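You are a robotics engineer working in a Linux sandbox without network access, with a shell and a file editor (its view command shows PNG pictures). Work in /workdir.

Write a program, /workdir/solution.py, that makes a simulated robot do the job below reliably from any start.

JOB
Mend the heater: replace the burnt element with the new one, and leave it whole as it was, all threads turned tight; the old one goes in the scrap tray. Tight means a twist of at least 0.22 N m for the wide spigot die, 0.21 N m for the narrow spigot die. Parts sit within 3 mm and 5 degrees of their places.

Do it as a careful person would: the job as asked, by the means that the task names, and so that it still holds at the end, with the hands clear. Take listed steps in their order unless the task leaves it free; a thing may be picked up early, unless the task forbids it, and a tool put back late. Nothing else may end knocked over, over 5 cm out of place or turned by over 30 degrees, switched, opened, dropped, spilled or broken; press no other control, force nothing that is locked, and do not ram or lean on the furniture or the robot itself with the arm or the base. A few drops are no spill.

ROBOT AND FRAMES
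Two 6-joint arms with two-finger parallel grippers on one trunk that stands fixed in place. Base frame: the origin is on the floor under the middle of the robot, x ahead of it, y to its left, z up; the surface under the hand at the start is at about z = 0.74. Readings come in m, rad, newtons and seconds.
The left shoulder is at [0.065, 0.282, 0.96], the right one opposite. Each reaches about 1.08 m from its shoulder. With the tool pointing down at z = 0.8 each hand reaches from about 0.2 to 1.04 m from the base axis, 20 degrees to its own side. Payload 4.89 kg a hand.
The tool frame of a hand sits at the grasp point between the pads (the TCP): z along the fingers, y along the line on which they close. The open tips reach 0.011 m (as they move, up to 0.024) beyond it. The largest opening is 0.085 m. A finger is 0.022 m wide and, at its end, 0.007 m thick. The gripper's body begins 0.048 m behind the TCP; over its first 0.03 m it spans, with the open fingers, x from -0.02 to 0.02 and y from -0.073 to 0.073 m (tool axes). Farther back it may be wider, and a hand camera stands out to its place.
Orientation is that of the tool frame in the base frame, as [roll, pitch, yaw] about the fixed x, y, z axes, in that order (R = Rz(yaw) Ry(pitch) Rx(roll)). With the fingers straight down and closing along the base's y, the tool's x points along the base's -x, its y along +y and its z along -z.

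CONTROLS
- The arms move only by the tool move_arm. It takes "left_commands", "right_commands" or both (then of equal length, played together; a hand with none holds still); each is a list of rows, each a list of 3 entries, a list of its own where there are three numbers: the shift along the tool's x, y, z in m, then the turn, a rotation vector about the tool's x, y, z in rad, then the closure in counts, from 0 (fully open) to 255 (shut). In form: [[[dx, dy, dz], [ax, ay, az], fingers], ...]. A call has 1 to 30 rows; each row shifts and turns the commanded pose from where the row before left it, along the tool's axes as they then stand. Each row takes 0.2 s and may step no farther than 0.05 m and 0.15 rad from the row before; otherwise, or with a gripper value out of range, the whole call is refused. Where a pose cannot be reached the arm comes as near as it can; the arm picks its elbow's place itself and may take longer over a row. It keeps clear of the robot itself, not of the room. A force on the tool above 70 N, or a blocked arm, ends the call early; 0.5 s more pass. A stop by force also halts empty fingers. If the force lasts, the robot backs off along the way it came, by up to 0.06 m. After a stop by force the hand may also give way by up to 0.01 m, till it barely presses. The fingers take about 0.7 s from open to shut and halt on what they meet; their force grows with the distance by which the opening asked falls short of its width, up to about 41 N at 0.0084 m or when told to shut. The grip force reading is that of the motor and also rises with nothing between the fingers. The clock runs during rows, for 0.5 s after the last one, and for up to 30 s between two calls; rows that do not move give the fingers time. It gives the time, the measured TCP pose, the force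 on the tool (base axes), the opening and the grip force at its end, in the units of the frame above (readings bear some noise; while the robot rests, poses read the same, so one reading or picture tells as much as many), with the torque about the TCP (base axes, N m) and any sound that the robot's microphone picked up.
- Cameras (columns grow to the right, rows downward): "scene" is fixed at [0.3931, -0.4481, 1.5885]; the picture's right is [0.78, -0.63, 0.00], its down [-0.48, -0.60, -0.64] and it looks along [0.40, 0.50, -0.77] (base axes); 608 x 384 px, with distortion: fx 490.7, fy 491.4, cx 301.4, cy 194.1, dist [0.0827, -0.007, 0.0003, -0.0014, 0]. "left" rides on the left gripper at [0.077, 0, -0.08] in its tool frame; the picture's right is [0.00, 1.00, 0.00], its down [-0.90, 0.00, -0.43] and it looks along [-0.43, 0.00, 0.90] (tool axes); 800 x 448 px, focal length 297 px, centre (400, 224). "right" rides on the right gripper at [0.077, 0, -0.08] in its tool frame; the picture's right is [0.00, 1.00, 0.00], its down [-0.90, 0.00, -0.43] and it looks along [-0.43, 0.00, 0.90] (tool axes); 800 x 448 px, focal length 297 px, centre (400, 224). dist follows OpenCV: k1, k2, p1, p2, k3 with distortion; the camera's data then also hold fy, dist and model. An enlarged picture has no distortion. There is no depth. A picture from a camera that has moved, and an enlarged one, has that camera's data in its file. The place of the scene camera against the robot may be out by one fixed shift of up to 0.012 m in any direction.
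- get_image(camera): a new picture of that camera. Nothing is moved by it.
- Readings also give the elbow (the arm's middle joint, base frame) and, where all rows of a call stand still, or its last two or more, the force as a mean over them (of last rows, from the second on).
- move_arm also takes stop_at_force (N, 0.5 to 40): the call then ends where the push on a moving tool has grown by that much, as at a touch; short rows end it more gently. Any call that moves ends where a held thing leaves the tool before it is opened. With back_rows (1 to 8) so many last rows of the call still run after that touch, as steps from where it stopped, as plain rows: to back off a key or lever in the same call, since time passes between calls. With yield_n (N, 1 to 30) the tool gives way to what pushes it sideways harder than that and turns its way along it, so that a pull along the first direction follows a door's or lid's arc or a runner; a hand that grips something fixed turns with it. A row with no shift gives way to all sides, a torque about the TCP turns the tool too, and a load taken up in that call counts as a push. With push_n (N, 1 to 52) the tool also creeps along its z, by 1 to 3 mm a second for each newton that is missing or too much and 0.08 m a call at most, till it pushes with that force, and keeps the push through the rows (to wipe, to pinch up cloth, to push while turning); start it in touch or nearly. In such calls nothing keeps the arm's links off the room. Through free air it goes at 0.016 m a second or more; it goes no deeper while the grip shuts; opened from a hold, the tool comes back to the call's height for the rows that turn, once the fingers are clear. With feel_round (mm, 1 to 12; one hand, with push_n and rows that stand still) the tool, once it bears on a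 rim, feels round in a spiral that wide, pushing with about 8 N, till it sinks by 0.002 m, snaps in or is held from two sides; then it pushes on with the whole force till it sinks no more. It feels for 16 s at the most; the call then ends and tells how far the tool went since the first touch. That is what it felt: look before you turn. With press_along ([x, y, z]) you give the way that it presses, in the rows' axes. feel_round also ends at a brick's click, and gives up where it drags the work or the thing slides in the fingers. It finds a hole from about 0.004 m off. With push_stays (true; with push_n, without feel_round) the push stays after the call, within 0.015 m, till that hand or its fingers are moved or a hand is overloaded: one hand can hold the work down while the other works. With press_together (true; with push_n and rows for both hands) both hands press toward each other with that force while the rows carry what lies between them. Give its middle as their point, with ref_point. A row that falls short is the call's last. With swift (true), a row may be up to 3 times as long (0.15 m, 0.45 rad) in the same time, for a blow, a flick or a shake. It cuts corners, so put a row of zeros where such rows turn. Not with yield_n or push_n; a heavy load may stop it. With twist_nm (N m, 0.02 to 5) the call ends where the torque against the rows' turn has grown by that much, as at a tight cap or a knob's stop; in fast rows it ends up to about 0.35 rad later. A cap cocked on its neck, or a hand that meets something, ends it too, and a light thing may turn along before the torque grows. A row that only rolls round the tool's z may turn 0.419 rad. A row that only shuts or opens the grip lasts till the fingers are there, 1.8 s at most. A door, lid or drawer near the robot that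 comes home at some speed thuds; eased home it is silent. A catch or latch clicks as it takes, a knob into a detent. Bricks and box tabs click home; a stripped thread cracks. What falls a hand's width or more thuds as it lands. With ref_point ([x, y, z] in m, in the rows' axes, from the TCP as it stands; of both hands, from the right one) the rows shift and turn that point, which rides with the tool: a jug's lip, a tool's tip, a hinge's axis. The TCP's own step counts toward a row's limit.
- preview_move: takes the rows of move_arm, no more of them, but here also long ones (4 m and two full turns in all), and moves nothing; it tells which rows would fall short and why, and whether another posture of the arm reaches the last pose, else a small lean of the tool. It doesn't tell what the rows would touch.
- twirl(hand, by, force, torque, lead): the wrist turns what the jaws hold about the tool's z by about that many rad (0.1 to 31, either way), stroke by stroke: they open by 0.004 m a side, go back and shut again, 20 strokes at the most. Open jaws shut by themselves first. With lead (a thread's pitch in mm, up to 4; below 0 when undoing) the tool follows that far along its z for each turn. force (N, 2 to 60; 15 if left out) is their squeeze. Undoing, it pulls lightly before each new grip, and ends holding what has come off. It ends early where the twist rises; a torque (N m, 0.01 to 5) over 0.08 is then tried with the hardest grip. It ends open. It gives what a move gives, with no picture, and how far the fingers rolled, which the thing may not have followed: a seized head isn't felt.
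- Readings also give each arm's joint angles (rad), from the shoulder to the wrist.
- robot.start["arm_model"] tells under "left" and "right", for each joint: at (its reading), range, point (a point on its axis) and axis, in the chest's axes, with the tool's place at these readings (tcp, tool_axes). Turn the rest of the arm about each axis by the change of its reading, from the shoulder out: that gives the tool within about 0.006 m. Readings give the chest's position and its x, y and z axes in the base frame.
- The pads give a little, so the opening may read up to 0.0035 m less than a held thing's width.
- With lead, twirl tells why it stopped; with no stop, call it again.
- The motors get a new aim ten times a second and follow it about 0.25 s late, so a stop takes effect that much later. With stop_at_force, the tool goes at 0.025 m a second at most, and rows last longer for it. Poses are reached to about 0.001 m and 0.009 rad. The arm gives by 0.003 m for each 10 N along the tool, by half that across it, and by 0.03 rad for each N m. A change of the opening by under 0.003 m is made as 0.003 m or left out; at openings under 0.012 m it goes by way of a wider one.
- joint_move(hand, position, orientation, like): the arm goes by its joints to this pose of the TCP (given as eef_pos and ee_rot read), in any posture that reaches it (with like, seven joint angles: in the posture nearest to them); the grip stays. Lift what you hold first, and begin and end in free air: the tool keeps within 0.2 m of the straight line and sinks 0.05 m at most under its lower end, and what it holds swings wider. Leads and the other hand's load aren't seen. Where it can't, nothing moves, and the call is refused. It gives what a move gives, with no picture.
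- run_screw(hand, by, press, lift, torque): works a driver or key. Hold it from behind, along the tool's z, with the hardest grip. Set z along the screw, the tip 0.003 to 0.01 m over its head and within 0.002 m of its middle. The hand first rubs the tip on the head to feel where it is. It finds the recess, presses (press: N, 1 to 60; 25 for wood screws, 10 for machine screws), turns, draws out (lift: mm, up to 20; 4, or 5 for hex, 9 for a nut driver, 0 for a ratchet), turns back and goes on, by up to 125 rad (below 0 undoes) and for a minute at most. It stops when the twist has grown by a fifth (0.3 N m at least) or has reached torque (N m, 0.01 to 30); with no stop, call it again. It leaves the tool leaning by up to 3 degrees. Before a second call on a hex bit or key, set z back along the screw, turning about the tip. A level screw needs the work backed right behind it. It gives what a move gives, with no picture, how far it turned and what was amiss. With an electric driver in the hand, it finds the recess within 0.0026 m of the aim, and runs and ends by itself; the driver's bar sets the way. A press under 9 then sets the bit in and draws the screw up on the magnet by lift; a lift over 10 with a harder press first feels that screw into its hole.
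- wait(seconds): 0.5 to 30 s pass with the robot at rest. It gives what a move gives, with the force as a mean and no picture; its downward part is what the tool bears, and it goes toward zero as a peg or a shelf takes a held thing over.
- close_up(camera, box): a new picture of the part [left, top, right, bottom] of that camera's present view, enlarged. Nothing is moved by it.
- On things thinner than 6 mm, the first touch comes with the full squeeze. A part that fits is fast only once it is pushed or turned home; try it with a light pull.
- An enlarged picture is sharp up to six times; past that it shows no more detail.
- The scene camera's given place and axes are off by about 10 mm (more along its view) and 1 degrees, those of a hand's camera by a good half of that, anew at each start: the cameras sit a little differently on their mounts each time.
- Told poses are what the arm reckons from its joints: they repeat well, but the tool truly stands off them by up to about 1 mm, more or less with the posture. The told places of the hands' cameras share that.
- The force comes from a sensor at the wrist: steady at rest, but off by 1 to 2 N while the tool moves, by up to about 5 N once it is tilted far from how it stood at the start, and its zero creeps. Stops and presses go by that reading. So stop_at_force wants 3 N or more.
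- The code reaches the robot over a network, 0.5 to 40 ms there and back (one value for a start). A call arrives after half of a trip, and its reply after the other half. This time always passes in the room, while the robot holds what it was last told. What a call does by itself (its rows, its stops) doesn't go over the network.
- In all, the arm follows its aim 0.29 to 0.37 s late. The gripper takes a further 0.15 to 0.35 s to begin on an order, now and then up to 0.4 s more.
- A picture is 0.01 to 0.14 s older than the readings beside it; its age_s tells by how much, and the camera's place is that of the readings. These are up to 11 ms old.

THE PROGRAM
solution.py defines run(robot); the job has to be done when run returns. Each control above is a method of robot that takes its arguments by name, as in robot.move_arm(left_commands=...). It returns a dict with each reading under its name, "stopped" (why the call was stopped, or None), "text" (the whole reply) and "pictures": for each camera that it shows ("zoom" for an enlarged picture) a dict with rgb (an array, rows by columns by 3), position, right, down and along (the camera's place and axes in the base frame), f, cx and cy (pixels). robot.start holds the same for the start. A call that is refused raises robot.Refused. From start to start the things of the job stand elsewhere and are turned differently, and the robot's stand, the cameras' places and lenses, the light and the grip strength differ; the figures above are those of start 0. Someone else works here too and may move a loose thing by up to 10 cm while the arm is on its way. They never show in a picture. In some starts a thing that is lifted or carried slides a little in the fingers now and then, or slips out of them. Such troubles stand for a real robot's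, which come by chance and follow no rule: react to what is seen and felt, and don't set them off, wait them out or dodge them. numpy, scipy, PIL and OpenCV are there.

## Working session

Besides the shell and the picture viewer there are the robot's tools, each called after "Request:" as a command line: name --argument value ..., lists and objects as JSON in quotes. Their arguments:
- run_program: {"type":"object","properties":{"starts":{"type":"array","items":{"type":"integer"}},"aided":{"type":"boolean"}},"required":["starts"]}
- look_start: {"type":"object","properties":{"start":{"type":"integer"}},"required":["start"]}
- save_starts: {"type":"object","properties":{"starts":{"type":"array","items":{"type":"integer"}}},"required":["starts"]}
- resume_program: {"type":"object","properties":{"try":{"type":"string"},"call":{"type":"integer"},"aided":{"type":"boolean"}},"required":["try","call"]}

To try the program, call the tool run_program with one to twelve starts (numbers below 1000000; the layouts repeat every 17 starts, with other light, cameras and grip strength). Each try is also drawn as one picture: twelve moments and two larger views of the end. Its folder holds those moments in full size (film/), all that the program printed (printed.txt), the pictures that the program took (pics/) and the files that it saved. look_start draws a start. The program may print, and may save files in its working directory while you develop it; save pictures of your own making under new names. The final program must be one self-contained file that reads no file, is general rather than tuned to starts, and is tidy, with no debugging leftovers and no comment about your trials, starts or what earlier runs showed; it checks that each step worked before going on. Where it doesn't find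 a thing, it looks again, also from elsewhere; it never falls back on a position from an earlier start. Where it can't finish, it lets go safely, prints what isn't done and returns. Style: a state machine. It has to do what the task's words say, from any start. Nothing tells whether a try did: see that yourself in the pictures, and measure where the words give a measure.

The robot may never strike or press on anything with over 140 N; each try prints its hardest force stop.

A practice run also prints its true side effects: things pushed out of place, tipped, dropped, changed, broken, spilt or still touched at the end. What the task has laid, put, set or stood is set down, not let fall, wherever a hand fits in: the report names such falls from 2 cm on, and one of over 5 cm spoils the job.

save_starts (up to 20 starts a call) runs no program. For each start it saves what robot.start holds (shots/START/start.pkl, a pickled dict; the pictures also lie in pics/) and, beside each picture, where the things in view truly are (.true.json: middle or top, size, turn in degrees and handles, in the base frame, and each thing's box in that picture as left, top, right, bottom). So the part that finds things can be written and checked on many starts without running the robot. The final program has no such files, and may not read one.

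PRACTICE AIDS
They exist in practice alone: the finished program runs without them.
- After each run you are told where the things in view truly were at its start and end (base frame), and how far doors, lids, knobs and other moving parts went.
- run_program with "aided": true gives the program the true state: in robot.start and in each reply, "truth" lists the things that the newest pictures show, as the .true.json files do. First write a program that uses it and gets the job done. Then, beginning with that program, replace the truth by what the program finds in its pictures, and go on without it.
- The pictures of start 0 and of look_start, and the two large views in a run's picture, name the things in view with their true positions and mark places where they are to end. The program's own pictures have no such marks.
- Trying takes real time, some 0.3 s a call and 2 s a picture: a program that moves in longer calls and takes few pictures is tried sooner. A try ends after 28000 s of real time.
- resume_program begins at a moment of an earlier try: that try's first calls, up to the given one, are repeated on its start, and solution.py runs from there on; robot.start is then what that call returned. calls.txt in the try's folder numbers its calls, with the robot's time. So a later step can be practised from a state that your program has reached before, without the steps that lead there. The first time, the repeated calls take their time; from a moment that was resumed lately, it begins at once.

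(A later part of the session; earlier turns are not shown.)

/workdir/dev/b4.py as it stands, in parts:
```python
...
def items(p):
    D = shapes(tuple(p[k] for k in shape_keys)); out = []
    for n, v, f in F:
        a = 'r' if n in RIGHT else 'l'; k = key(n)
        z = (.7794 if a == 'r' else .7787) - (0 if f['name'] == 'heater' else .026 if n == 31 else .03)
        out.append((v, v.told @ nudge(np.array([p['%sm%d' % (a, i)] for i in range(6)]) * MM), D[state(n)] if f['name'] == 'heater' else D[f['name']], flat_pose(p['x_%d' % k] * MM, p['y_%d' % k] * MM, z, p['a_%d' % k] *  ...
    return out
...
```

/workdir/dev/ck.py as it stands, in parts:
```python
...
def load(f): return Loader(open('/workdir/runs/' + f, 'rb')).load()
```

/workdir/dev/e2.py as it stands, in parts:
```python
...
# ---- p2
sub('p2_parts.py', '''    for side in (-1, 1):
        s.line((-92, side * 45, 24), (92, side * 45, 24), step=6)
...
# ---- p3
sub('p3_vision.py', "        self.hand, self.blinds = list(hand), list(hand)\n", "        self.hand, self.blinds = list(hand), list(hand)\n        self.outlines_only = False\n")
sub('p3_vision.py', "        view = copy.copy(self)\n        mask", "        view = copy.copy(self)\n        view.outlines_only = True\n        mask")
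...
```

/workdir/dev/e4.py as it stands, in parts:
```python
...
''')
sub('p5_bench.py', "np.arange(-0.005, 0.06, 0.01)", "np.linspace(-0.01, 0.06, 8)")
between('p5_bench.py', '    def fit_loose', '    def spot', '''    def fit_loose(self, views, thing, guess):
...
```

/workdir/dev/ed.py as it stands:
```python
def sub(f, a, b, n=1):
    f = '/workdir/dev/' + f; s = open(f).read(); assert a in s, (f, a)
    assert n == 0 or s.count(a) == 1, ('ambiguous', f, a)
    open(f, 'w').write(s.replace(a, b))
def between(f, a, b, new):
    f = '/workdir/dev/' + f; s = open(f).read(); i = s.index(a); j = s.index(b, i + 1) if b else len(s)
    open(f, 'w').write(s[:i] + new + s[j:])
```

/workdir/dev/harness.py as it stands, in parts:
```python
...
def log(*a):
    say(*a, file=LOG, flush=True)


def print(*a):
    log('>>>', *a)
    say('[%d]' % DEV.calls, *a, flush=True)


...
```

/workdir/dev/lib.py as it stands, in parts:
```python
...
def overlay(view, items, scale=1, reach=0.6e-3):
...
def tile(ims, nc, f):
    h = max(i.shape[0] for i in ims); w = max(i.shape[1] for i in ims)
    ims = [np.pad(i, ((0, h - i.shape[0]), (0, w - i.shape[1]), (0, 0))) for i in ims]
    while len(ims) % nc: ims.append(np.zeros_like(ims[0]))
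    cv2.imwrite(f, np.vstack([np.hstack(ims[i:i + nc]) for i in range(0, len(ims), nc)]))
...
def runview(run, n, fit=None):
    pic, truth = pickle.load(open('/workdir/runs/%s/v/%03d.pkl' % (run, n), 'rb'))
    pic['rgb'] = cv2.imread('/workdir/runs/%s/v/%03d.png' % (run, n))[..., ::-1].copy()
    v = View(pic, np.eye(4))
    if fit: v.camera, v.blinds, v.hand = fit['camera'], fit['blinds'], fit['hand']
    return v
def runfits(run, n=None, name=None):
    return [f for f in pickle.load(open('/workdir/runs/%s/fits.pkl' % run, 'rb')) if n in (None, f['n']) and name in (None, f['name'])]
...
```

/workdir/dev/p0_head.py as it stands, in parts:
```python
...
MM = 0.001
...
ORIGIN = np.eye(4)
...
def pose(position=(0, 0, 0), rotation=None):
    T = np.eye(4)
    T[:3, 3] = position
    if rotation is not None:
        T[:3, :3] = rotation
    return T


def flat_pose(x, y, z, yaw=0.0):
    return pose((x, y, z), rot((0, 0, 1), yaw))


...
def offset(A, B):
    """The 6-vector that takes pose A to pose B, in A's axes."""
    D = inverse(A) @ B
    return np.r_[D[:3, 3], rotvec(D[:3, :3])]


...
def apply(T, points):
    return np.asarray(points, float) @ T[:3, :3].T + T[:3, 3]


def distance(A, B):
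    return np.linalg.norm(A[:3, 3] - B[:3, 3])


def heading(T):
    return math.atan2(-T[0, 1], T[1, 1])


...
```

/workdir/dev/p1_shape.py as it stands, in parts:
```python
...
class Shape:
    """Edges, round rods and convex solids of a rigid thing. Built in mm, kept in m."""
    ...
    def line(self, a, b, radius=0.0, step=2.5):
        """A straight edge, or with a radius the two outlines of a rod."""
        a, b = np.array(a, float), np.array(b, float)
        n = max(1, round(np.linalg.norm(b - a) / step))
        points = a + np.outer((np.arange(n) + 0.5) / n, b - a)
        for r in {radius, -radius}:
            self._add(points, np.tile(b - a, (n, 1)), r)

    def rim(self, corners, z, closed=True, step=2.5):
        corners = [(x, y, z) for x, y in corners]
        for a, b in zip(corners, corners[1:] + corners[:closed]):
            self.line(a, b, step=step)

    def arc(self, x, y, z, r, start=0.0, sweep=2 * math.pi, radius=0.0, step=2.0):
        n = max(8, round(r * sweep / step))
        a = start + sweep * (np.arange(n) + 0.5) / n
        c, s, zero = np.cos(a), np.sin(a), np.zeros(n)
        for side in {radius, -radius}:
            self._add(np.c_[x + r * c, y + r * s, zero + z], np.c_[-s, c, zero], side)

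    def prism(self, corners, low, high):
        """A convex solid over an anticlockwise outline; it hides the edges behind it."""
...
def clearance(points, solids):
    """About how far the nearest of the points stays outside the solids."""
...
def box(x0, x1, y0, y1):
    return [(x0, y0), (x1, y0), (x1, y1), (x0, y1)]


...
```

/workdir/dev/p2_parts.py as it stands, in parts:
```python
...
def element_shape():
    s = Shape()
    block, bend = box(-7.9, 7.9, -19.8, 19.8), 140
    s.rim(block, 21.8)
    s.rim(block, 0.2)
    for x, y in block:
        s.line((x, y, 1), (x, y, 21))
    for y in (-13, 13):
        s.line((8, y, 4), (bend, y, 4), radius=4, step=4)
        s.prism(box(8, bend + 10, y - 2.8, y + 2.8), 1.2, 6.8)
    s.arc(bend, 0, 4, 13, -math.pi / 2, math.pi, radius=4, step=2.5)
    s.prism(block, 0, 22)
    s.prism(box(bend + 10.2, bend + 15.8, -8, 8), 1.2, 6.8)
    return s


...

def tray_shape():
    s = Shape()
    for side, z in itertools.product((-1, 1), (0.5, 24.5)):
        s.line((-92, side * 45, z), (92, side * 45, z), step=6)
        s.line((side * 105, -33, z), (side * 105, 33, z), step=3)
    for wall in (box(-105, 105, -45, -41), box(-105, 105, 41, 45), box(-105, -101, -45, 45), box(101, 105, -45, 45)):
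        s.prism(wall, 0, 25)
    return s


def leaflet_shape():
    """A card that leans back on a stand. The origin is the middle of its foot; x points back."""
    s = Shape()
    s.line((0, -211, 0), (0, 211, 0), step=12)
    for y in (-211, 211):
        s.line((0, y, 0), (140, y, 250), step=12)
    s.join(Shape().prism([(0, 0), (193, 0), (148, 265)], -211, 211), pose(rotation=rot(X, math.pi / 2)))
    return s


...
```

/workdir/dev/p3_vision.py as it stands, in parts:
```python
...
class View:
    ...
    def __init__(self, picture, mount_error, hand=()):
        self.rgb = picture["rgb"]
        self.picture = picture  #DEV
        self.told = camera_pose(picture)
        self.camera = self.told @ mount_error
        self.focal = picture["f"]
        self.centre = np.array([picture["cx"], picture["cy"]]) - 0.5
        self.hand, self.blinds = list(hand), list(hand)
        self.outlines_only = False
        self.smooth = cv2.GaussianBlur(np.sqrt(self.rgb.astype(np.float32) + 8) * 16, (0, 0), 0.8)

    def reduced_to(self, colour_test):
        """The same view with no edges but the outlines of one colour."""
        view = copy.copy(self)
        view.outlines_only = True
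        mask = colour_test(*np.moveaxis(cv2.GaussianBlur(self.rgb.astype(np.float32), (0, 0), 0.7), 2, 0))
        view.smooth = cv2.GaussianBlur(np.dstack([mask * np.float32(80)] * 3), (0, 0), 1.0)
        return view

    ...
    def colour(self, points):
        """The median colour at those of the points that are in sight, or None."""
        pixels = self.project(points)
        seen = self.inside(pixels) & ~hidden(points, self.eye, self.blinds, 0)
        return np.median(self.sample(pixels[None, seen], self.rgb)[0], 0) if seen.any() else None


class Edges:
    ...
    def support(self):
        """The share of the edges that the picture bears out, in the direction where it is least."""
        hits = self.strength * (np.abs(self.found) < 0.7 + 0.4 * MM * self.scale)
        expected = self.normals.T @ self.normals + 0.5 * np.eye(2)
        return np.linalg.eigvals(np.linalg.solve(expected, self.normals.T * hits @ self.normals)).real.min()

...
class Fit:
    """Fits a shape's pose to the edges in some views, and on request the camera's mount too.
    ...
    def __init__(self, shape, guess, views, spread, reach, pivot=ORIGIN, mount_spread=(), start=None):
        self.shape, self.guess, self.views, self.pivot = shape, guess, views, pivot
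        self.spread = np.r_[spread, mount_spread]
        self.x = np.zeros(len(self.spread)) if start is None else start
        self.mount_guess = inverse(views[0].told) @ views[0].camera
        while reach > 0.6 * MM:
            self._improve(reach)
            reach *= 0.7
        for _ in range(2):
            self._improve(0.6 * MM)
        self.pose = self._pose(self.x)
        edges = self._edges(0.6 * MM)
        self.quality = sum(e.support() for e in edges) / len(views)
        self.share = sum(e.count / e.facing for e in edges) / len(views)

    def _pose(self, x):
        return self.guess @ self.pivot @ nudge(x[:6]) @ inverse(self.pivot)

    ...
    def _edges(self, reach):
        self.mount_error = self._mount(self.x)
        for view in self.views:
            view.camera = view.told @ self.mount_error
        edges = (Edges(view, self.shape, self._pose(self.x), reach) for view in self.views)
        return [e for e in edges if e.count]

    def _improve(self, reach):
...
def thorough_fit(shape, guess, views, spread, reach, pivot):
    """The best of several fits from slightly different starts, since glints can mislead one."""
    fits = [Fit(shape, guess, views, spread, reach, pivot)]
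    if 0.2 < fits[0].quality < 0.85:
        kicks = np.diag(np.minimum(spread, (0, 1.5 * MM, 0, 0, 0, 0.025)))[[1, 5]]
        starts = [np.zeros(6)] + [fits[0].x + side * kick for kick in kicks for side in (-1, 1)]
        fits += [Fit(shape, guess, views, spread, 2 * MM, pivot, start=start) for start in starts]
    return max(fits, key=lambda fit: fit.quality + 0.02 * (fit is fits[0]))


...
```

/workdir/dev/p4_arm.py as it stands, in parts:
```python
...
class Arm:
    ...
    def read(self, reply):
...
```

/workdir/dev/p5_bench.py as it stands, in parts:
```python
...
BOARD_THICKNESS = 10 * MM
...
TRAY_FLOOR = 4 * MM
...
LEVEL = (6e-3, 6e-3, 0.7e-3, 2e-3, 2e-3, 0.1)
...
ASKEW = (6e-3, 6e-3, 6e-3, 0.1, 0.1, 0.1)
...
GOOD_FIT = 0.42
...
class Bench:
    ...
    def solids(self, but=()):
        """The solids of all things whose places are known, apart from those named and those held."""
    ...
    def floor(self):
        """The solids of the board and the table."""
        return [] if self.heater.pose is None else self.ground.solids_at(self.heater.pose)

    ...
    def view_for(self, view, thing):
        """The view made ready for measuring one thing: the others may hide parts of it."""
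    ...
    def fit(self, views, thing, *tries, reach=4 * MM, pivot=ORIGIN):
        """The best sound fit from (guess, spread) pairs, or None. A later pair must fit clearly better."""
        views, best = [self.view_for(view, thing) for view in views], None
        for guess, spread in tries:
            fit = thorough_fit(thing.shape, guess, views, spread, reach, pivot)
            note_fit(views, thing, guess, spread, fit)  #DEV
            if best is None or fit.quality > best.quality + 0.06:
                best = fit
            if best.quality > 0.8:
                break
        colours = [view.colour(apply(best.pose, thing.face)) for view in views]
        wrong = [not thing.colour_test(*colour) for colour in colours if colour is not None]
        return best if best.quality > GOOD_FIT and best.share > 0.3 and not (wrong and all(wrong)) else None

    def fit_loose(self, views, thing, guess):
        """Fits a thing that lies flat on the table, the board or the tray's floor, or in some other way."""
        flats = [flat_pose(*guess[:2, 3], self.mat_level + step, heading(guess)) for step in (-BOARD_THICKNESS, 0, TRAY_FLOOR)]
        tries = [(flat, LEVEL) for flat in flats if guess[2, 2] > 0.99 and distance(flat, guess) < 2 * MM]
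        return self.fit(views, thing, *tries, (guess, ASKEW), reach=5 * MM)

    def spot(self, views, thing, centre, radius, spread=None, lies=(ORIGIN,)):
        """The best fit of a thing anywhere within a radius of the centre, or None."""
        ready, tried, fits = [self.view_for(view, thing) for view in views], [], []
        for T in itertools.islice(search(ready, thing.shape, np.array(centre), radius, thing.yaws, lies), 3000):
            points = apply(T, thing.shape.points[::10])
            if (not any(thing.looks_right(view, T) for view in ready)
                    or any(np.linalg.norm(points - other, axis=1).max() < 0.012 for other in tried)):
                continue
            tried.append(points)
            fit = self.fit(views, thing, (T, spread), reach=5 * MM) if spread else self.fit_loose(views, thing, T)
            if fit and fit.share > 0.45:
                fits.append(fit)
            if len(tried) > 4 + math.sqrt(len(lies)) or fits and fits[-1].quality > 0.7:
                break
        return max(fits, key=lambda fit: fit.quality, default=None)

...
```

View /tmp/a.png

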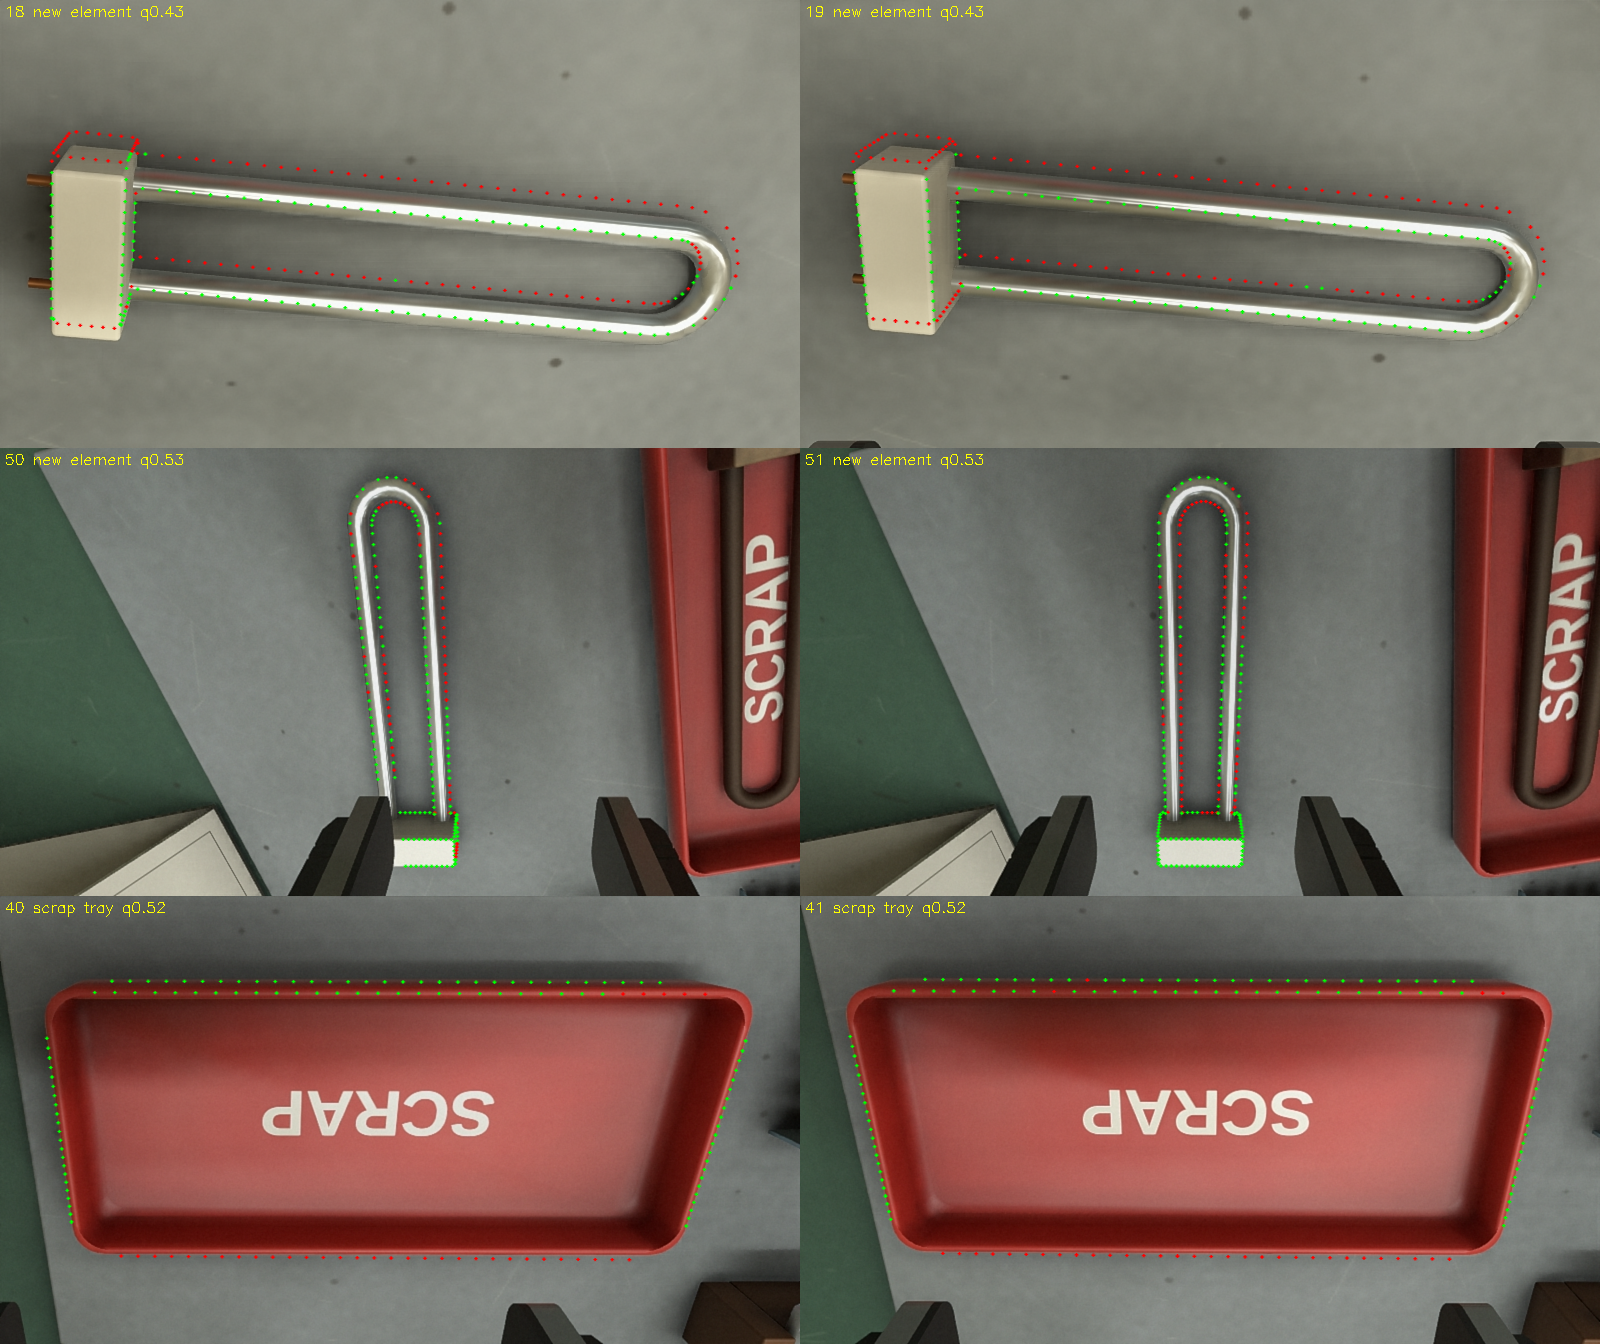

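```bash
cd /workdir/dev; cat > t6.py <<'E'
from lib import *
import collections
def groups(prefix, name):
    """yields (run, ns, views, guess, spread, pose) for first fit on each picture set"""
    import re
    for d in sorted(glob.glob('/workdir/runs/%s_start*' % prefix)):
        run = d.split('/')[-1]; seen = set()
        fits = runfits(run, None, name)
        for l in open(d + '/log.txt'):
            m = re.match(r' +fit p(\S+) (.{13}) (\w+) +q(\S+) s(\S+)', l)
            if m and m[2].strip() == name and m[1] not in seen and float(m[4]) > 0.35:
                seen.add(m[1]); ns = [int(x) for x in m[1].split(',')]
                fs = [next(f for f in fits if f['n'] == n and abs(f['q'] - float(m[4])) < 0.006) for n in ns]
                yield run, ns, [runview(run, f['n'], f) for f in fs], fs[0]
def tray(hw, hl, z, r, bw, bl):
    s = Shape()
    for side in (-1, 1):
        s.line((-92, side * hw, z), (92, side * hw, z), radius=r, step=6)
        s.line((side * hl, -33, z), (side * hl, 33, z), radius=r, step=3)
        s.line((-92, side * bw, 0.5), (92, side * bw, 0.5), step=6)
        s.line((side * bl, -33, 0.5), (side * bl, 33, 0.5), step=3)
    for wall in (box(-105, 105, -45, -41), box(-105, 105, 41, 45), box(-105, -101, -45, 45), box(101, 105, -45, 45)):
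        s.prism(wall, 0, 25)
    s.prism(box(-105, 105, -45, 45), 0, 4)
    return s
if __name__ == '__main__':
    G = [g for g in groups('016', 'scrap tray')][::2]
    for g in G: g[2][:] = [v.reduced_to(is_red) for v in g[2]]
    print(len(G))
    for args in [(45, 105, 24.5, 0, 45, 105), (44.5, 104.5, 24.5, 0, 44.5, 104.5), (44, 104.5, 24.5, 0, 44, 104.5), (44.5, 104.5, 23.5, 0, 44.5, 104.5), (44.5, 104.5, 23.5, 0, 44, 104), (45, 105, 23, 0, 44.5, 104.5), (44.7, 104.7, 24, 0, 43.5, 103.5)]:
        s = tray(*args)
        qs = np.array([Fit(s, f['guess'], vs, LEVEL, 5e-3).quality for _, _, vs, f in G])
        print(args, 'mean %.2f' % qs.mean(), np.sort(qs)[:6].round(2))
E
python3 t6.py
```

```text
25
(45, 105, 24.5, 0, 45, 105) mean 0.69 [0.44 0.48 0.5  0.5  0.51 0.51]
(44.5, 104.5, 24.5, 0, 44.5, 104.5) mean 0.00 [0. 0. 0. 0. 0. 0.]
(44, 104.5, 24.5, 0, 44, 104.5) mean 0.00 [0. 0. 0. 0. 0. 0.]
(44.5, 104.5, 23.5, 0, 44.5, 104.5) mean 0.00 [0. 0. 0. 0. 0. 0.]
(44.5, 104.5, 23.5, 0, 44, 104) mean 0.00 [0. 0. 0. 0. 0. 0.]
(45, 105, 23, 0, 44.5, 104.5) mean 0.15 [-0.  0.  0.  0.  0.  0.]
(44.7, 104.7, 24, 0, 43.5, 103.5) mean 0.06 [0. 0. 0. 0. 0. 0.]
```

```bash
cd /workdir/dev; cat > t7.py <<'E'
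from t6 import *
def elem(rod=4, blk=2.5, arc=2.5):
    s = Shape()
    block, bend = box(-7.9, 7.9, -19.8, 19.8), 140
    s.rim(block, 21.8, step=blk)
    s.rim(block, 0.2, step=2.5)
    for x, y in block: s.line((x, y, 1), (x, y, 21))
    for y in (-13, 13):
        s.line((8, y, 4), (bend, y, 4), radius=4, step=rod)
        s.prism(box(8, bend + 10, y - 2.8, y + 2.8), 1.2, 6.8)
    s.arc(bend, 0, 4, 13, -math.pi / 2, math.pi, radius=4, step=arc)
    s.prism(block, 0, 22)
    s.prism(box(bend + 10.2, bend + 15.8, -8, 8), 1.2, 6.8)
    return s
def thorough2(shape, guess, views, spread, reach, sizes=(-2, -1, 1, 2), r=1.4e-3):
    fits = [Fit(shape, guess, views, spread, reach)]
    if 0.2 < fits[0].quality < 0.85:
        kicks = np.diag(np.minimum(spread, (0, 1.5 * MM, 0, 0, 0, 0.012)))[[1, 5]]
        starts = [np.zeros(6)] + [fits[0].x + side * kick for kick in kicks for side in sizes]
        fits += [Fit(shape, guess, views, spread, r, start=start) for start in starts]
    return max(fits, key=lambda fit: fit.quality + 0.02 * (fit is fits[0]))
G = [g for g in groups('016', 'new element') if g[3]['spread'] == LEVEL and g[3]['q'] < 0.62]
print(len(G))
A, B = elem(), elem(7, 1.3, 3)
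for run, ns, vs, f in G:
    out = []
    for fit in (thorough2(A, f['guess'], vs, LEVEL, 5e-3), thorough_fit(B, f['guess'], vs, LEVEL, 5e-3, ORIGIN), thorough2(B, f['guess'], vs, LEVEL, 5e-3)):
        o = offset(f['pose'], fit.pose) * 1000
        out.append('| q%.2f y%+.1f tip%+.1f' % (fit.quality, o[1], o[1] + o[5] * 0.15))
    print(run[4:], ns, 'q%.2f' % f['q'], *out)
E
python3 t7.py
```

```text
33
start0 [17] q0.48 | q0.51 y-3.9 tip-4.1 | q0.46 y+0.1 tip+0.2 | q0.46 y+0.1 tip+0.2
start0 [50, 51] q0.52 | q0.52 y-0.0 tip+0.0 | q0.59 y+0.0 tip-3.7 | q0.59 y+0.0 tip-3.7
start0 [52] q0.57 | q0.58 y+0.0 tip-0.0 | q0.52 y+0.0 tip-0.1 | q0.52 y+0.0 tip-0.1
start10 [17] q0.49 | q0.45 y+0.0 tip+1.1 | q0.54 y+0.0 tip+1.3 | q0.54 y+0.0 tip+1.3
start10 [18, 19] q0.39 | q0.39 y+0.0 tip-0.0 | q0.45 y+0.6 tip+0.1 | q0.45 y+0.6 tip+0.1
start10 [61, 62] q0.52 | q0.52 y+0.0 tip-0.0 | q0.57 y+0.1 tip+0.0 | q0.57 y+0.1 tip+0.0
start12 [19] q0.55 | q0.55 y-0.0 tip-0.0 | q0.59 y+0.1 tip-0.0 | q0.59 y+0.1 tip-0.0
start12 [53, 54] q0.61 | q0.61 y+0.0 tip-0.0 | q0.63 y+0.1 tip-0.1 | q0.63 y+0.1 tip-0.1
start13 [17] q0.60 | q0.60 y-0.0 tip+0.0 | q0.62 y-4.7 tip+0.4 | q0.63 y-4.7 tip+0.4
start13 [18, 19] q0.43 | q0.51 y-3.1 tip+0.4 | q0.35 y+0.0 tip+0.1 | q0.55 y-3.0 tip+0.3
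start13 [20] q0.56 | q0.56 y+0.0 tip+0.0 | q0.59 y+0.0 tip+0.1 | q0.60 y+0.0 tip+0.1
start13 [21, 22] q0.61 | q0.61 y-0.0 tip+0.0 | q0.64 y+0.0 tip+0.0 | q0.64 y+0.0 tip+0.0
start14 [23] q0.53 | q0.53 y-0.0 tip+0.0 | q0.59 y+0.1 tip+0.1 | q0.60 y+0.1 tip+0.1
start14 [24, 25] q0.59 | q0.63 y+0.0 tip-0.7 | q0.65 y-0.0 tip-0.0 | q0.68 y-0.0 tip-0.7
start14 [58] q0.59 | q0.61 y-0.1 tip+0.6 | q0.63 y+0.0 tip-0.2 | q0.62 y-0.1 tip+0.5
start15 [17] q0.44 | q0.43 y-1.4 tip-3.6 | q0.48 y-1.4 tip-3.7 | q0.48 y-1.4 tip-3.7
start15 [50, 51] q0.53 | q0.53 y+0.0 tip-0.0 | q0.57 y+0.0 tip-0.0 | q0.57 y+0.0 tip-0.0
start15 [52] q0.61 | q0.58 y-0.2 tip+1.6 | q0.54 y-0.2 tip+1.7 | q0.57 y-0.0 tip+0.2
start2 [17] q0.46 | q0.46 y-0.0 tip+0.0 | q0.45 y-0.3 tip+0.4 | q0.43 y-0.3 tip+0.4
start2 [18, 19] q0.42 | q0.42 y-0.0 tip+0.0 | q0.43 y+0.3 tip-1.2 | q0.39 y-0.1 tip-0.0
start2 [50, 51] q0.49 | q0.49 y-0.0 tip+0.1 | q0.48 y+1.7 tip-6.4 | q0.48 y+1.5 tip-3.8
start3 [17] q0.45 | q0.43 y+2.1 tip-1.0 | q0.50 y-0.7 tip-7.6 | q0.50 y-0.7 tip-7.5
start3 [50, 51] q0.57 | q0.57 y+0.0 tip-0.0 | q0.61 y-0.0 tip+0.1 | q0.61 y-0.0 tip+0.1
start3 [52] q0.61 | q0.60 y-0.0 tip+0.0 | q0.57 y+0.1 tip-0.7 | q0.55 y-0.0 tip-0.0
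start4 [17] q0.49 | q0.52 y+0.0 tip+0.1 | q0.57 y-0.1 tip-0.3 | q0.62 y-0.7 tip-6.8
start4 [50, 51] q0.58 | q0.58 y-0.0 tip+0.0 | q0.59 y+0.1 tip-0.0 | q0.59 y+0.1 tip-0.0
start4 [63] q0.59 | q0.61 y+1.2 tip-2.8 | q0.66 y-0.4 tip-6.0 | q0.66 y-0.4 tip-6.0
start4 [64, 65] q0.62 | q0.62 y+0.0 tip-0.0 | q0.68 y+0.0 tip+0.0 | q0.68 y+0.0 tip+0.0
start4 [67, 68] q0.53 | q0.53 y+0.0 tip+0.0 | q0.56 y+0.0 tip+0.0 | q0.56 y+0.0 tip+0.0
start5 [17] q0.50 | q0.50 y-0.0 tip-0.0 | q0.53 y-0.2 tip-0.1 | q0.53 y-0.2 tip-0.1
start5 [50, 51] q0.56 | q0.56 y+0.0 tip-0.0 | q0.59 y+0.1 tip+0.1 | q0.59 y+0.1 tip+0.1
start5 [55] q0.50 | q0.50 y+0.0 tip-0.0 | q0.54 y-0.3 tip-0.0 | q0.54 y-0.3 tip-0.0
start5 [59, 60] q0.54 | q0.54 y-0.0 tip+0.0 | q0.58 y-0.0 tip+0.0 | q0.58 y-0.0 tip+0.0
```

```bash
cd /workdir/dev; cat > t7.py <<'E'
from t6 import *
def elem(rod=4, blk=2.5, arc=2.5, low=2.5):
    s = Shape()
    block, bend = box(-7.9, 7.9, -19.8, 19.8), 140
    s.rim(block, 21.8, step=blk)
    s.rim(block, 0.2, step=low)
    for x, y in block: s.line((x, y, 1), (x, y, 21), step=low)
    if rod:
      for y in (-13, 13): s.line((8, y, 4), (bend, y, 4), radius=4, step=rod)
      s.arc(bend, 0, 4, 13, -math.pi / 2, math.pi, radius=4, step=arc)
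    for y in (-13, 13): s.prism(box(8, bend + 10, y - 2.8, y + 2.8), 1.2, 6.8)
    s.prism(block, 0, 22)
    s.prism(box(bend + 10.2, bend + 15.8, -8, 8), 1.2, 6.8)
    return s
def truth(run, n):
    t = pickle.load(open('/workdir/runs/%s/v/%03d.pkl' % (run, n), 'rb'))[1]
    t = t['things'] if isinstance(t, dict) else t
    return next(x for x in t if x['name'] == 'element')
def sharp_first(shape, guess, views, spread, reach):
    f = Fit(elem(0, 1.3), guess, views, spread, reach)
    return Fit(shape, guess, views, spread, 1.0e-3, start=f.x)
if __name__ == '__main__':
  G = [g for g in groups('016', 'new element') if g[3]['spread'] == LEVEL and g[0] not in ('016_start2',) and not (g[0] == '016_start10' and g[1][0] < 65)]
  A, B, C = elem(), elem(7, 1.3, 3), elem(10, 1.0, 4, 3)
  M = {'A': lambda *a: thorough_fit(A, *a, ORIGIN), 'B': lambda *a: thorough_fit(B, *a, ORIGIN), 'Bs': lambda *a: sharp_first(B, *a), 'C': lambda *a: thorough_fit(C, *a, ORIGIN), 'Cplain': lambda *a: Fit(C, *a), 'Cs': lambda *a: sharp_first(C, *a)}
  res = {k: [] for k in M}
  for run, ns, vs, f in G:
    t = truth(run, ns[0]); T = flat_pose(*t['centre'][:2], 0.75, math.radians(t['yaw'] + 180)) @ pose(-X * 0.0746)
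    for k, m in M.items():
        fit = m(f['guess'], vs, LEVEL, 5e-3)
        o = offset(T, fit.pose)
        false = max(m(fit.pose @ D, vs, LEVEL, 5e-3).quality for D in (pose(X * 0.016), pose(-X * 0.016), flat_pose(0, 0, 0, math.pi))) if len(ns) > 1 else 0
        res[k].append((fit.quality, abs(o[1]) * 1000, abs(math.degrees(o[5])), false, len(ns)))
  for k, r in res.items():
    r = np.array(r)
    for n in (1, 2):
        s = r[r[:, 4] == n]
        print(k, n, len(s), 'q low', np.sort(s[:, 0])[:3].round(2), 'med %.2f' % np.median(s[:, 0]), 'y', np.sort(s[:, 1])[-3:].round(1), 'yaw', np.sort(s[:, 2])[-4:].round(1), 'false', np.sort(s[:, 3])[-3:].round(2))
E
time python3 t7.py
```

```text
A 1 21 q low [0.44 0.45 0.48] med 0.59 y [1.2 1.6 5.3] yaw [1.3 1.6 1.6 2. ] false [0. 0. 0.]
A 2 23 q low [0.43 0.52 0.53] med 0.62 y [0.9 0.9 3.1] yaw [0.5 0.6 0.6 0.6] false [0.57 0.58 0.59]
B 1 21 q low [0.46 0.48 0.5 ] med 0.59 y [0.8 0.9 1.1] yaw [1.3 1.4 1.7 1.8] false [0. 0. 0.]
B 2 23 q low [0.35 0.56 0.57] med 0.66 y [0.9 0.9 3.2] yaw [0.5 0.6 0.6 1.5] false [0.71 0.71 0.72]
Bs 1 21 q low [0.32 0.34 0.39] med 0.53 y [0.9 1.1 2.6] yaw [1.1 1.1 1.2 1.4] false [0. 0. 0.]
Bs 2 23 q low [0.26 0.55 0.55] med 0.66 y [0.9 0.9 5.7] yaw [0.5 0.6 0.6 1.4] false [0.71 0.71 0.72]
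C 1 21 q low [0.52 0.54 0.54] med 0.60 y [0.8 0.9 1.1] yaw [0.9 1.1 1.4 1.7] false [0. 0. 0.]
C 2 23 q low [0.26 0.61 0.62] med 0.70 y [0.9 0.9 5.8] yaw [0.4 0.5 0.5 0.6] false [0.75 0.77 0.78]
Cplain 1 21 q low [0.45 0.45 0.49] med 0.56 y [0.8 0.9 1. ] yaw [0.9 1.  1.4 1.7] false [0. 0. 0.]
Cplain 2 23 q low [0.26 0.53 0.54] med 0.63 y [0.9 0.9 5.8] yaw [0.8 1.1 1.1 1.4] false [0.75 0.77 0.78]
Cs 1 21 q low [0.32 0.39 0.4 ] med 0.55 y [1.1 1.5 2.5] yaw [1.  1.1 1.3 1.4] false [0. 0. 0.]
Cs 2 23 q low [0.26 0.59 0.6 ] med 0.68 y [0.9 0.9 5.8] yaw [0.5 0.6 0.6 1.4] false [0.75 0.77 0.78]
real	1m44.972s
user	1m44.705s
sys	0m0.316s
```

```bash
cd /workdir/dev; cat > t8.py <<'E'
from t7 import *
G = [g for g in groups('016', 'new element') if g[3]['spread'] == LEVEL and len(g[1]) == 1 and g[2][0].focal < 320]
for k, S in dict(A=elem(), B=elem(7, 1.3, 3), C=elem(10, 1.0, 4, 3)).items():
    out = []
    for run, ns, vs, f in G:
        fit = thorough_fit(S, f['guess'], vs, LEVEL, 5e-3, ORIGIN)
        out.append([fit.quality] + [thorough_fit(S, fit.pose @ D, vs, ASKEW, 5e-3, ORIGIN).quality for D in (pose(X * 0.016), pose(-X * 0.016), flat_pose(0, 0, 0, math.pi))])
    print(k); print(np.array(out).T.round(2))
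E
python3 t8.py
```

```text
A
[[0.48 0.49 0.55 0.6  0.56 0.53 0.44 0.46 0.45 0.49 0.59 0.5  0.5 ]
 [0.39 0.33 0.27 0.41 0.31 0.38 0.23 0.38 0.19 0.35 0.29 0.2  0.3 ]
 [0.41 0.35 0.27 0.43 0.3  0.39 0.23 0.29 0.29 0.34 0.28 0.26 0.35]
 [0.12 0.19 0.14 0.1  0.19 0.18 0.09 0.14 0.23 0.21 0.47 0.13 0.17]]
B
[[0.46 0.54 0.59 0.62 0.59 0.59 0.48 0.45 0.5  0.57 0.66 0.53 0.54]
 [0.44 0.33 0.33 0.44 0.34 0.38 0.32 0.34 0.35 0.32 0.41 0.35 0.37]
 [0.37 0.33 0.33 0.35 0.35 0.36 0.28 0.32 0.29 0.27 0.38 0.31 0.34]
 [0.22 0.31 0.26 0.21 0.33 0.29 0.22 0.27 0.35 0.34 0.61 0.25 0.28]]
C
[[0.56 0.59 0.64 0.63 0.6  0.64 0.52 0.46 0.54 0.63 0.67 0.54 0.56]
 [0.4  0.35 0.33 0.47 0.36 0.39 0.37 0.35 0.39 0.34 0.42 0.37 0.36]
 [0.31 0.3  0.29 0.4  0.31 0.33 0.26 0.31 0.3  0.27 0.37 0.31 0.31]
 [0.32 0.4  0.35 0.32 0.45 0.4  0.32 0.36 0.47 0.45 0.67 0.35 0.35]]
```

```bash
cd /workdir/dev; cat > t9.py <<'E'
from t6 import *
def tray(hw, hl, z, floor=True):
    s = Shape()
    for side, h in itertools.product((-1, 1), (0.5, z)):
        s.line((-92, side * hw, h), (92, side * hw, h), step=6)
        s.line((side * hl, -33, h), (side * hl, 33, h), step=3)
    s.prism(box(-hl, hl, -hw, hw), 0, z)
    return s
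G = [g for g in groups('016', 'scrap tray')][::2]
for g in G: g[2][:] = [v.reduced_to(is_red) for v in g[2]]
for args in [(45, 105, 24.5), (44.5, 104.5, 24.5), (44, 104.5, 24.5), (44.5, 104.5, 23.5), (45, 105, 23.5), (45, 105, 22.5), (44.7, 104.7, 23.5), (44.7, 104.7, 22.5)]:
    s = tray(*args)
    qs = np.array([Fit(s, f['guess'], vs, LEVEL, 5e-3).quality for _, _, vs, f in G])
    print(args, 'mean %.2f' % qs.mean(), np.sort(qs)[:8].round(2))
E
python3 t9.py
```

```text
(45, 105, 24.5) mean 0.69 [0.44 0.48 0.5  0.5  0.51 0.51 0.51 0.51]
(44.5, 104.5, 24.5) mean 0.80 [0.48 0.6  0.63 0.64 0.65 0.69 0.69 0.7 ]
(44, 104.5, 24.5) mean 0.86 [0.46 0.46 0.47 0.47 0.64 0.76 0.88 0.91]
(44.5, 104.5, 23.5) mean 0.73 [0.47 0.47 0.47 0.47 0.48 0.48 0.48 0.55]
(45, 105, 23.5) mean 0.69 [0.46 0.46 0.49 0.5  0.5  0.51 0.51 0.51]
(45, 105, 22.5) mean 0.64 [0.47 0.47 0.47 0.47 0.48 0.48 0.48 0.49]
(44.7, 104.7, 23.5) mean 0.76 [0.47 0.48 0.51 0.55 0.55 0.57 0.58 0.63]
(44.7, 104.7, 22.5) mean 0.64 [0.45 0.46 0.47 0.47 0.47 0.47 0.47 0.48]
```

```bash
cd /workdir/dev; cat >> t9.py <<'E'
E
python3 - <<'E'
import re
s = open('/workdir/dev/t9.py').read()
s = s[:s.index('for args in')] + '''
def tray2(hw, hl, z, bw, bl):
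    s = Shape()
    for side in (-1, 1):
      for w, l, h in ((bw, bl, 0.5), (hw, hl, z)):
        s.line((-92, side * w, h), (92, side * w, h), step=6)
        s.line((side * l, -33, h), (side * l, 33, h), step=3)
    s.prism(box(-min(hl, bl), min(hl, bl), -min(hw, bw), min(hw, bw)), 0, z)
    return s
for args in [(44, 104, 24.5, 44, 104), (44, 104.3, 25, 44, 104.3), (44.2, 104.3, 25, 44.2, 104.3), (43.7, 104, 25, 43.7, 104), (44, 104, 25.5, 44, 104), (44, 104, 24.5, 44.5, 104.5), (44, 104, 24.5, 45, 105)]:
    s = tray2(*args)
    qs = np.array([Fit(s, f['guess'], vs, LEVEL, 5e-3).quality for _, _, vs, f in G])
    print(args, 'mean %.2f' % qs.mean(), np.sort(qs)[:8].round(2))
s = tray2(44, 104, 24.5, 44, 104)
fits = sorted([(Fit(s, f['guess'], vs, LEVEL, 5e-3), vs) for _, _, vs, f in G], key=lambda x: x[0].quality)
tile([overlay(vs[-1], [(s, f.pose)]) for f, vs in fits[:4]], 2, '/tmp/a.png')
'''
exec(s)
E
```

```text
(44, 104, 24.5, 44, 104) mean 0.76 [0.46 0.46 0.46 0.47 0.47 0.47 0.47 0.47]
(44, 104.3, 25, 44, 104.3) mean 0.86 [0.41 0.46 0.46 0.47 0.72 0.73 0.81 0.9 ]
(44.2, 104.3, 25, 44.2, 104.3) mean 0.85 [0.47 0.47 0.48 0.51 0.59 0.72 0.73 0.87]
(43.7, 104, 25, 43.7, 104) mean 0.83 [0.37 0.46 0.46 0.47 0.48 0.58 0.76 0.83]
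(44, 104, 25.5, 44, 104) mean 0.87 [0.46 0.47 0.47 0.6  0.72 0.76 0.85 0.92]
(44, 104, 24.5, 44.5, 104.5) mean 0.68 [0.39 0.44 0.46 0.47 0.47 0.48 0.48 0.48]
(44, 104, 24.5, 45, 105) mean 0.52 [0.36 0.39 0.47 0.47 0.48 0.48 0.48 0.48]
```

View /tmp/a.png

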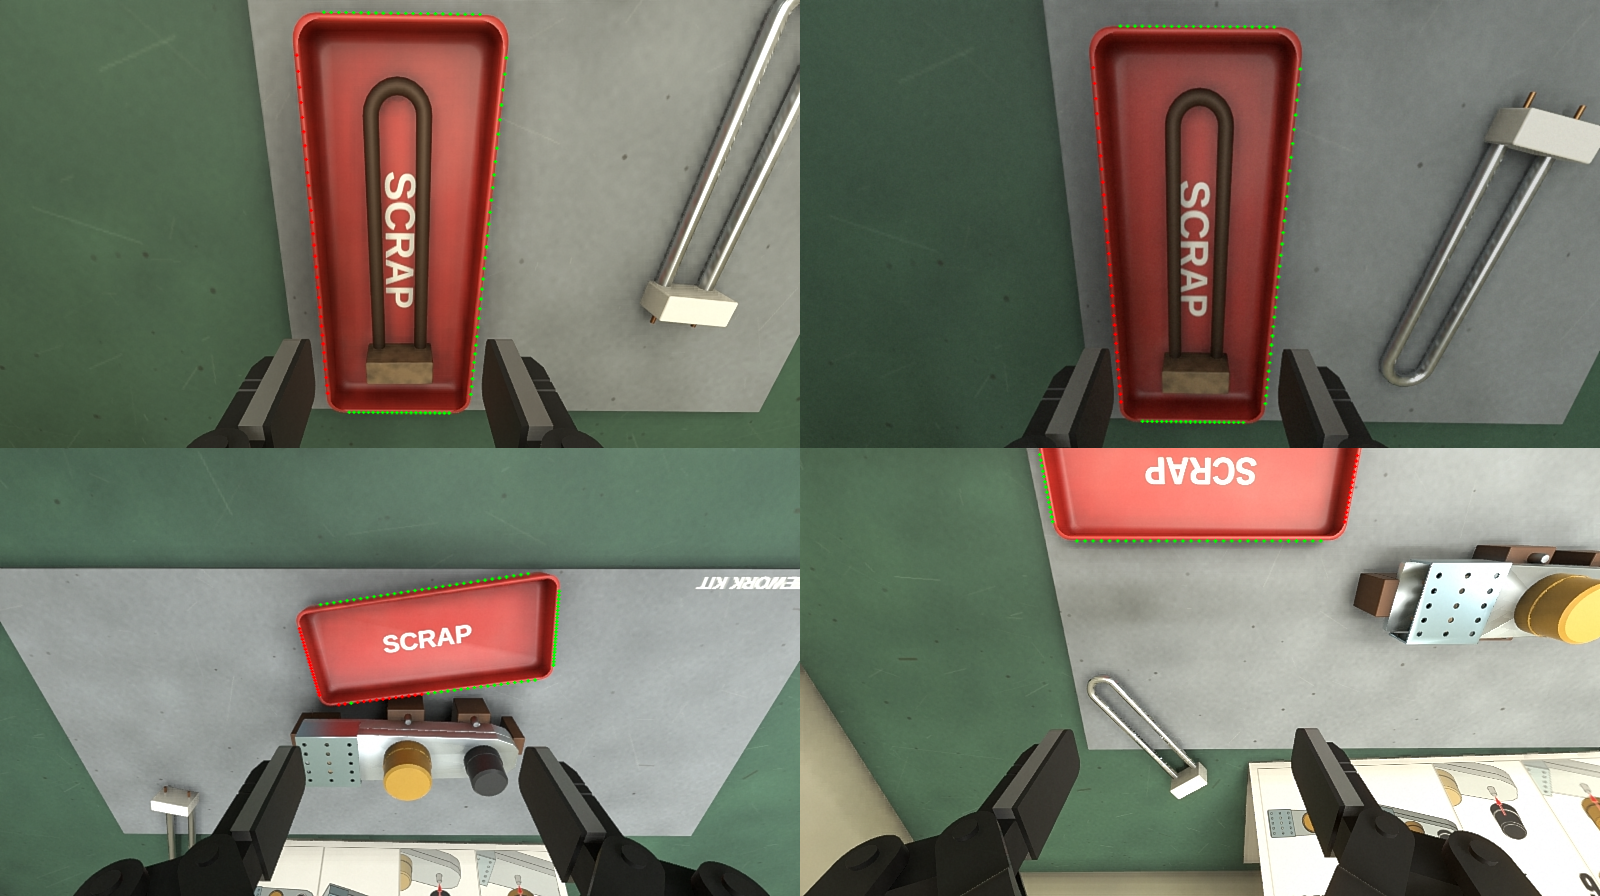

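```bash
cd /workdir/dev; python3 - <<'E'
from ed import *
# tray + element models
between('p2_parts.py', 'def tray_shape():', 'def leaflet_shape', '''def tray_shape():
    s = Shape()
    length, width = 104.5, 44.5
    for side in (-1, 1):
        for z in (0.5, 24.5):
            s.line((-92, side * width, z), (92, side * width, z), step=6)
            s.line((side * length, -33, z), (side * length, 33, z), step=3)
        s.prism(box(-length, length, *sorted((side * width, side * 41))), 0, 25)
        s.prism(box(*sorted((side * length, side * 101)), -width, width), 0, 25)
    return s


''')
sub('p2_parts.py', "    s.rim(block, 21.8)\n", "    s.rim(block, 21.8, step=1.3)\n")
sub('p2_parts.py', "radius=4, step=4)", "radius=4, step=7)")
sub('p2_parts.py', "radius=4, step=2.5)", "radius=4, step=3)")
sub('p3_vision.py', "        self.outlines_only = False\n", "        self.outlines_only, self.tolerance = False, 0.4 * MM\n")
sub('p3_vision.py', "        view.outlines_only = True\n", "        view.outlines_only, view.tolerance = True, 1.2 * MM\n")
sub('p3_vision.py', "0.7 + 0.4 * MM * self.scale)", "0.7 + self.view.tolerance * self.scale)")
sub('p3_vision.py', '''        while reach > 0.6 * MM:
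            self._improve(reach)
            reach *= 0.7
        for _ in range(2):
            self._improve(0.6 * MM)
        self.pose = self._pose(self.x)
        edges = self._edges(0.6 * MM)
''', '''        finest = 1.5 * views[0].tolerance
        while reach > finest:
            self._improve(reach)
            reach *= 0.7
        for _ in range(2):
            self._improve(finest)
        self.pose = self._pose(self.x)
        edges = self._edges(finest)
''')
sub('p3_vision.py', '''        kicks = np.diag(np.minimum(spread, (0, 1.5 * MM, 0, 0, 0, 0.025)))[[1, 5]]
        starts = [np.zeros(6)] + [fits[0].x + side * kick for kick in kicks for side in (-1, 1)]
''', '''        kicks = np.minimum(spread, [(0, 1.5 * MM, 0, 0, 0, 0), (0, 3 * MM, 0, 0, 0, 0), (0, 0, 0, 0, 0, 0.025)])
        starts = [np.zeros(6)] + [fits[0].x + side * kick for kick in np.unique(kicks, axis=0) for side in (-1, 1)]
''')
# colour and overlap only for loose things
sub('p5_bench.py', '''        colours = [view.colour(apply(best.pose, thing.face)) for view in views]
        wrong = [not thing.colour_test(*colour) for colour in colours if colour is not None]
        return best if best.quality > GOOD_FIT and best.share > 0.3 and not (wrong and all(wrong)) else None
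''', '''        return best if best.quality > GOOD_FIT and best.share > 0.3 else None
''')
between('p5_bench.py', '    def fit_loose(', '    def spot(', '''    def fit_loose(self, views, thing, guess):
        """Fits a thing that lies flat on the table, the board or the tray's floor, or in some other way."""
        flats = [flat_pose(*guess[:2, 3], self.mat_level + step, heading(guess))
                 for step in (-BOARD_THICKNESS, 0, TRAY_FLOOR)]
        tries = [(flat, LEVEL) for flat in flats if guess[2, 2] > 0.99 and distance(flat, guess) < 2 * MM]
        fit = self.fit(views, thing, *tries, (guess, ASKEW), reach=5 * MM)
        return fit if fit and self.is_plausible(views, thing, fit.pose) else None

    def is_plausible(self, views, thing, T):
        """Whether a loose thing at this pose has its own colour, and cuts into nothing."""
        colours = [self.view_for(view, thing).colour(apply(T, thing.face)) for view in views]
        matches = [thing.colour_test(*colour) for colour in colours if colour is not None]
        others = self.solids(but=[thing, self.heater] + [p for p in self.parts if thing is self.tray]) + self.floor()
        return (any(matches) or not matches) and clearance(apply(T, thing.shape.points), others) > -3 * MM

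''')
E
grep -n "tray" p5_bench.py | head -30
```

```text
176:        self.tray = Thing("scrap tray", tray_shape(), patch(85, 30, 4), is_red, HALF_TURN)
221:        solids = [s for thing in self.parts + [self.tray, self.leaflet]
240:    def is_in_tray(self, part):
241:        corners = apply(inverse(self.tray.pose), part.corners())
253:        view = view.reduced_to(thing.colour_test) if thing is self.tray else copy.copy(view)
274:        """Fits a thing that lies flat on the table, the board or the tray's floor, or in some other way."""
285:        others = self.solids(but=[thing, self.heater] + [p for p in self.parts if thing is self.tray]) + self.floor()
376:    def tray_spots(self, part):
378:        floor = self.tray.pose[:3, 3] + Z * TRAY_FLOOR
379:        return [flat_pose(*floor, heading(self.tray.pose) + yaw) @ pose(-middle) for yaw in HALF_TURN]
```

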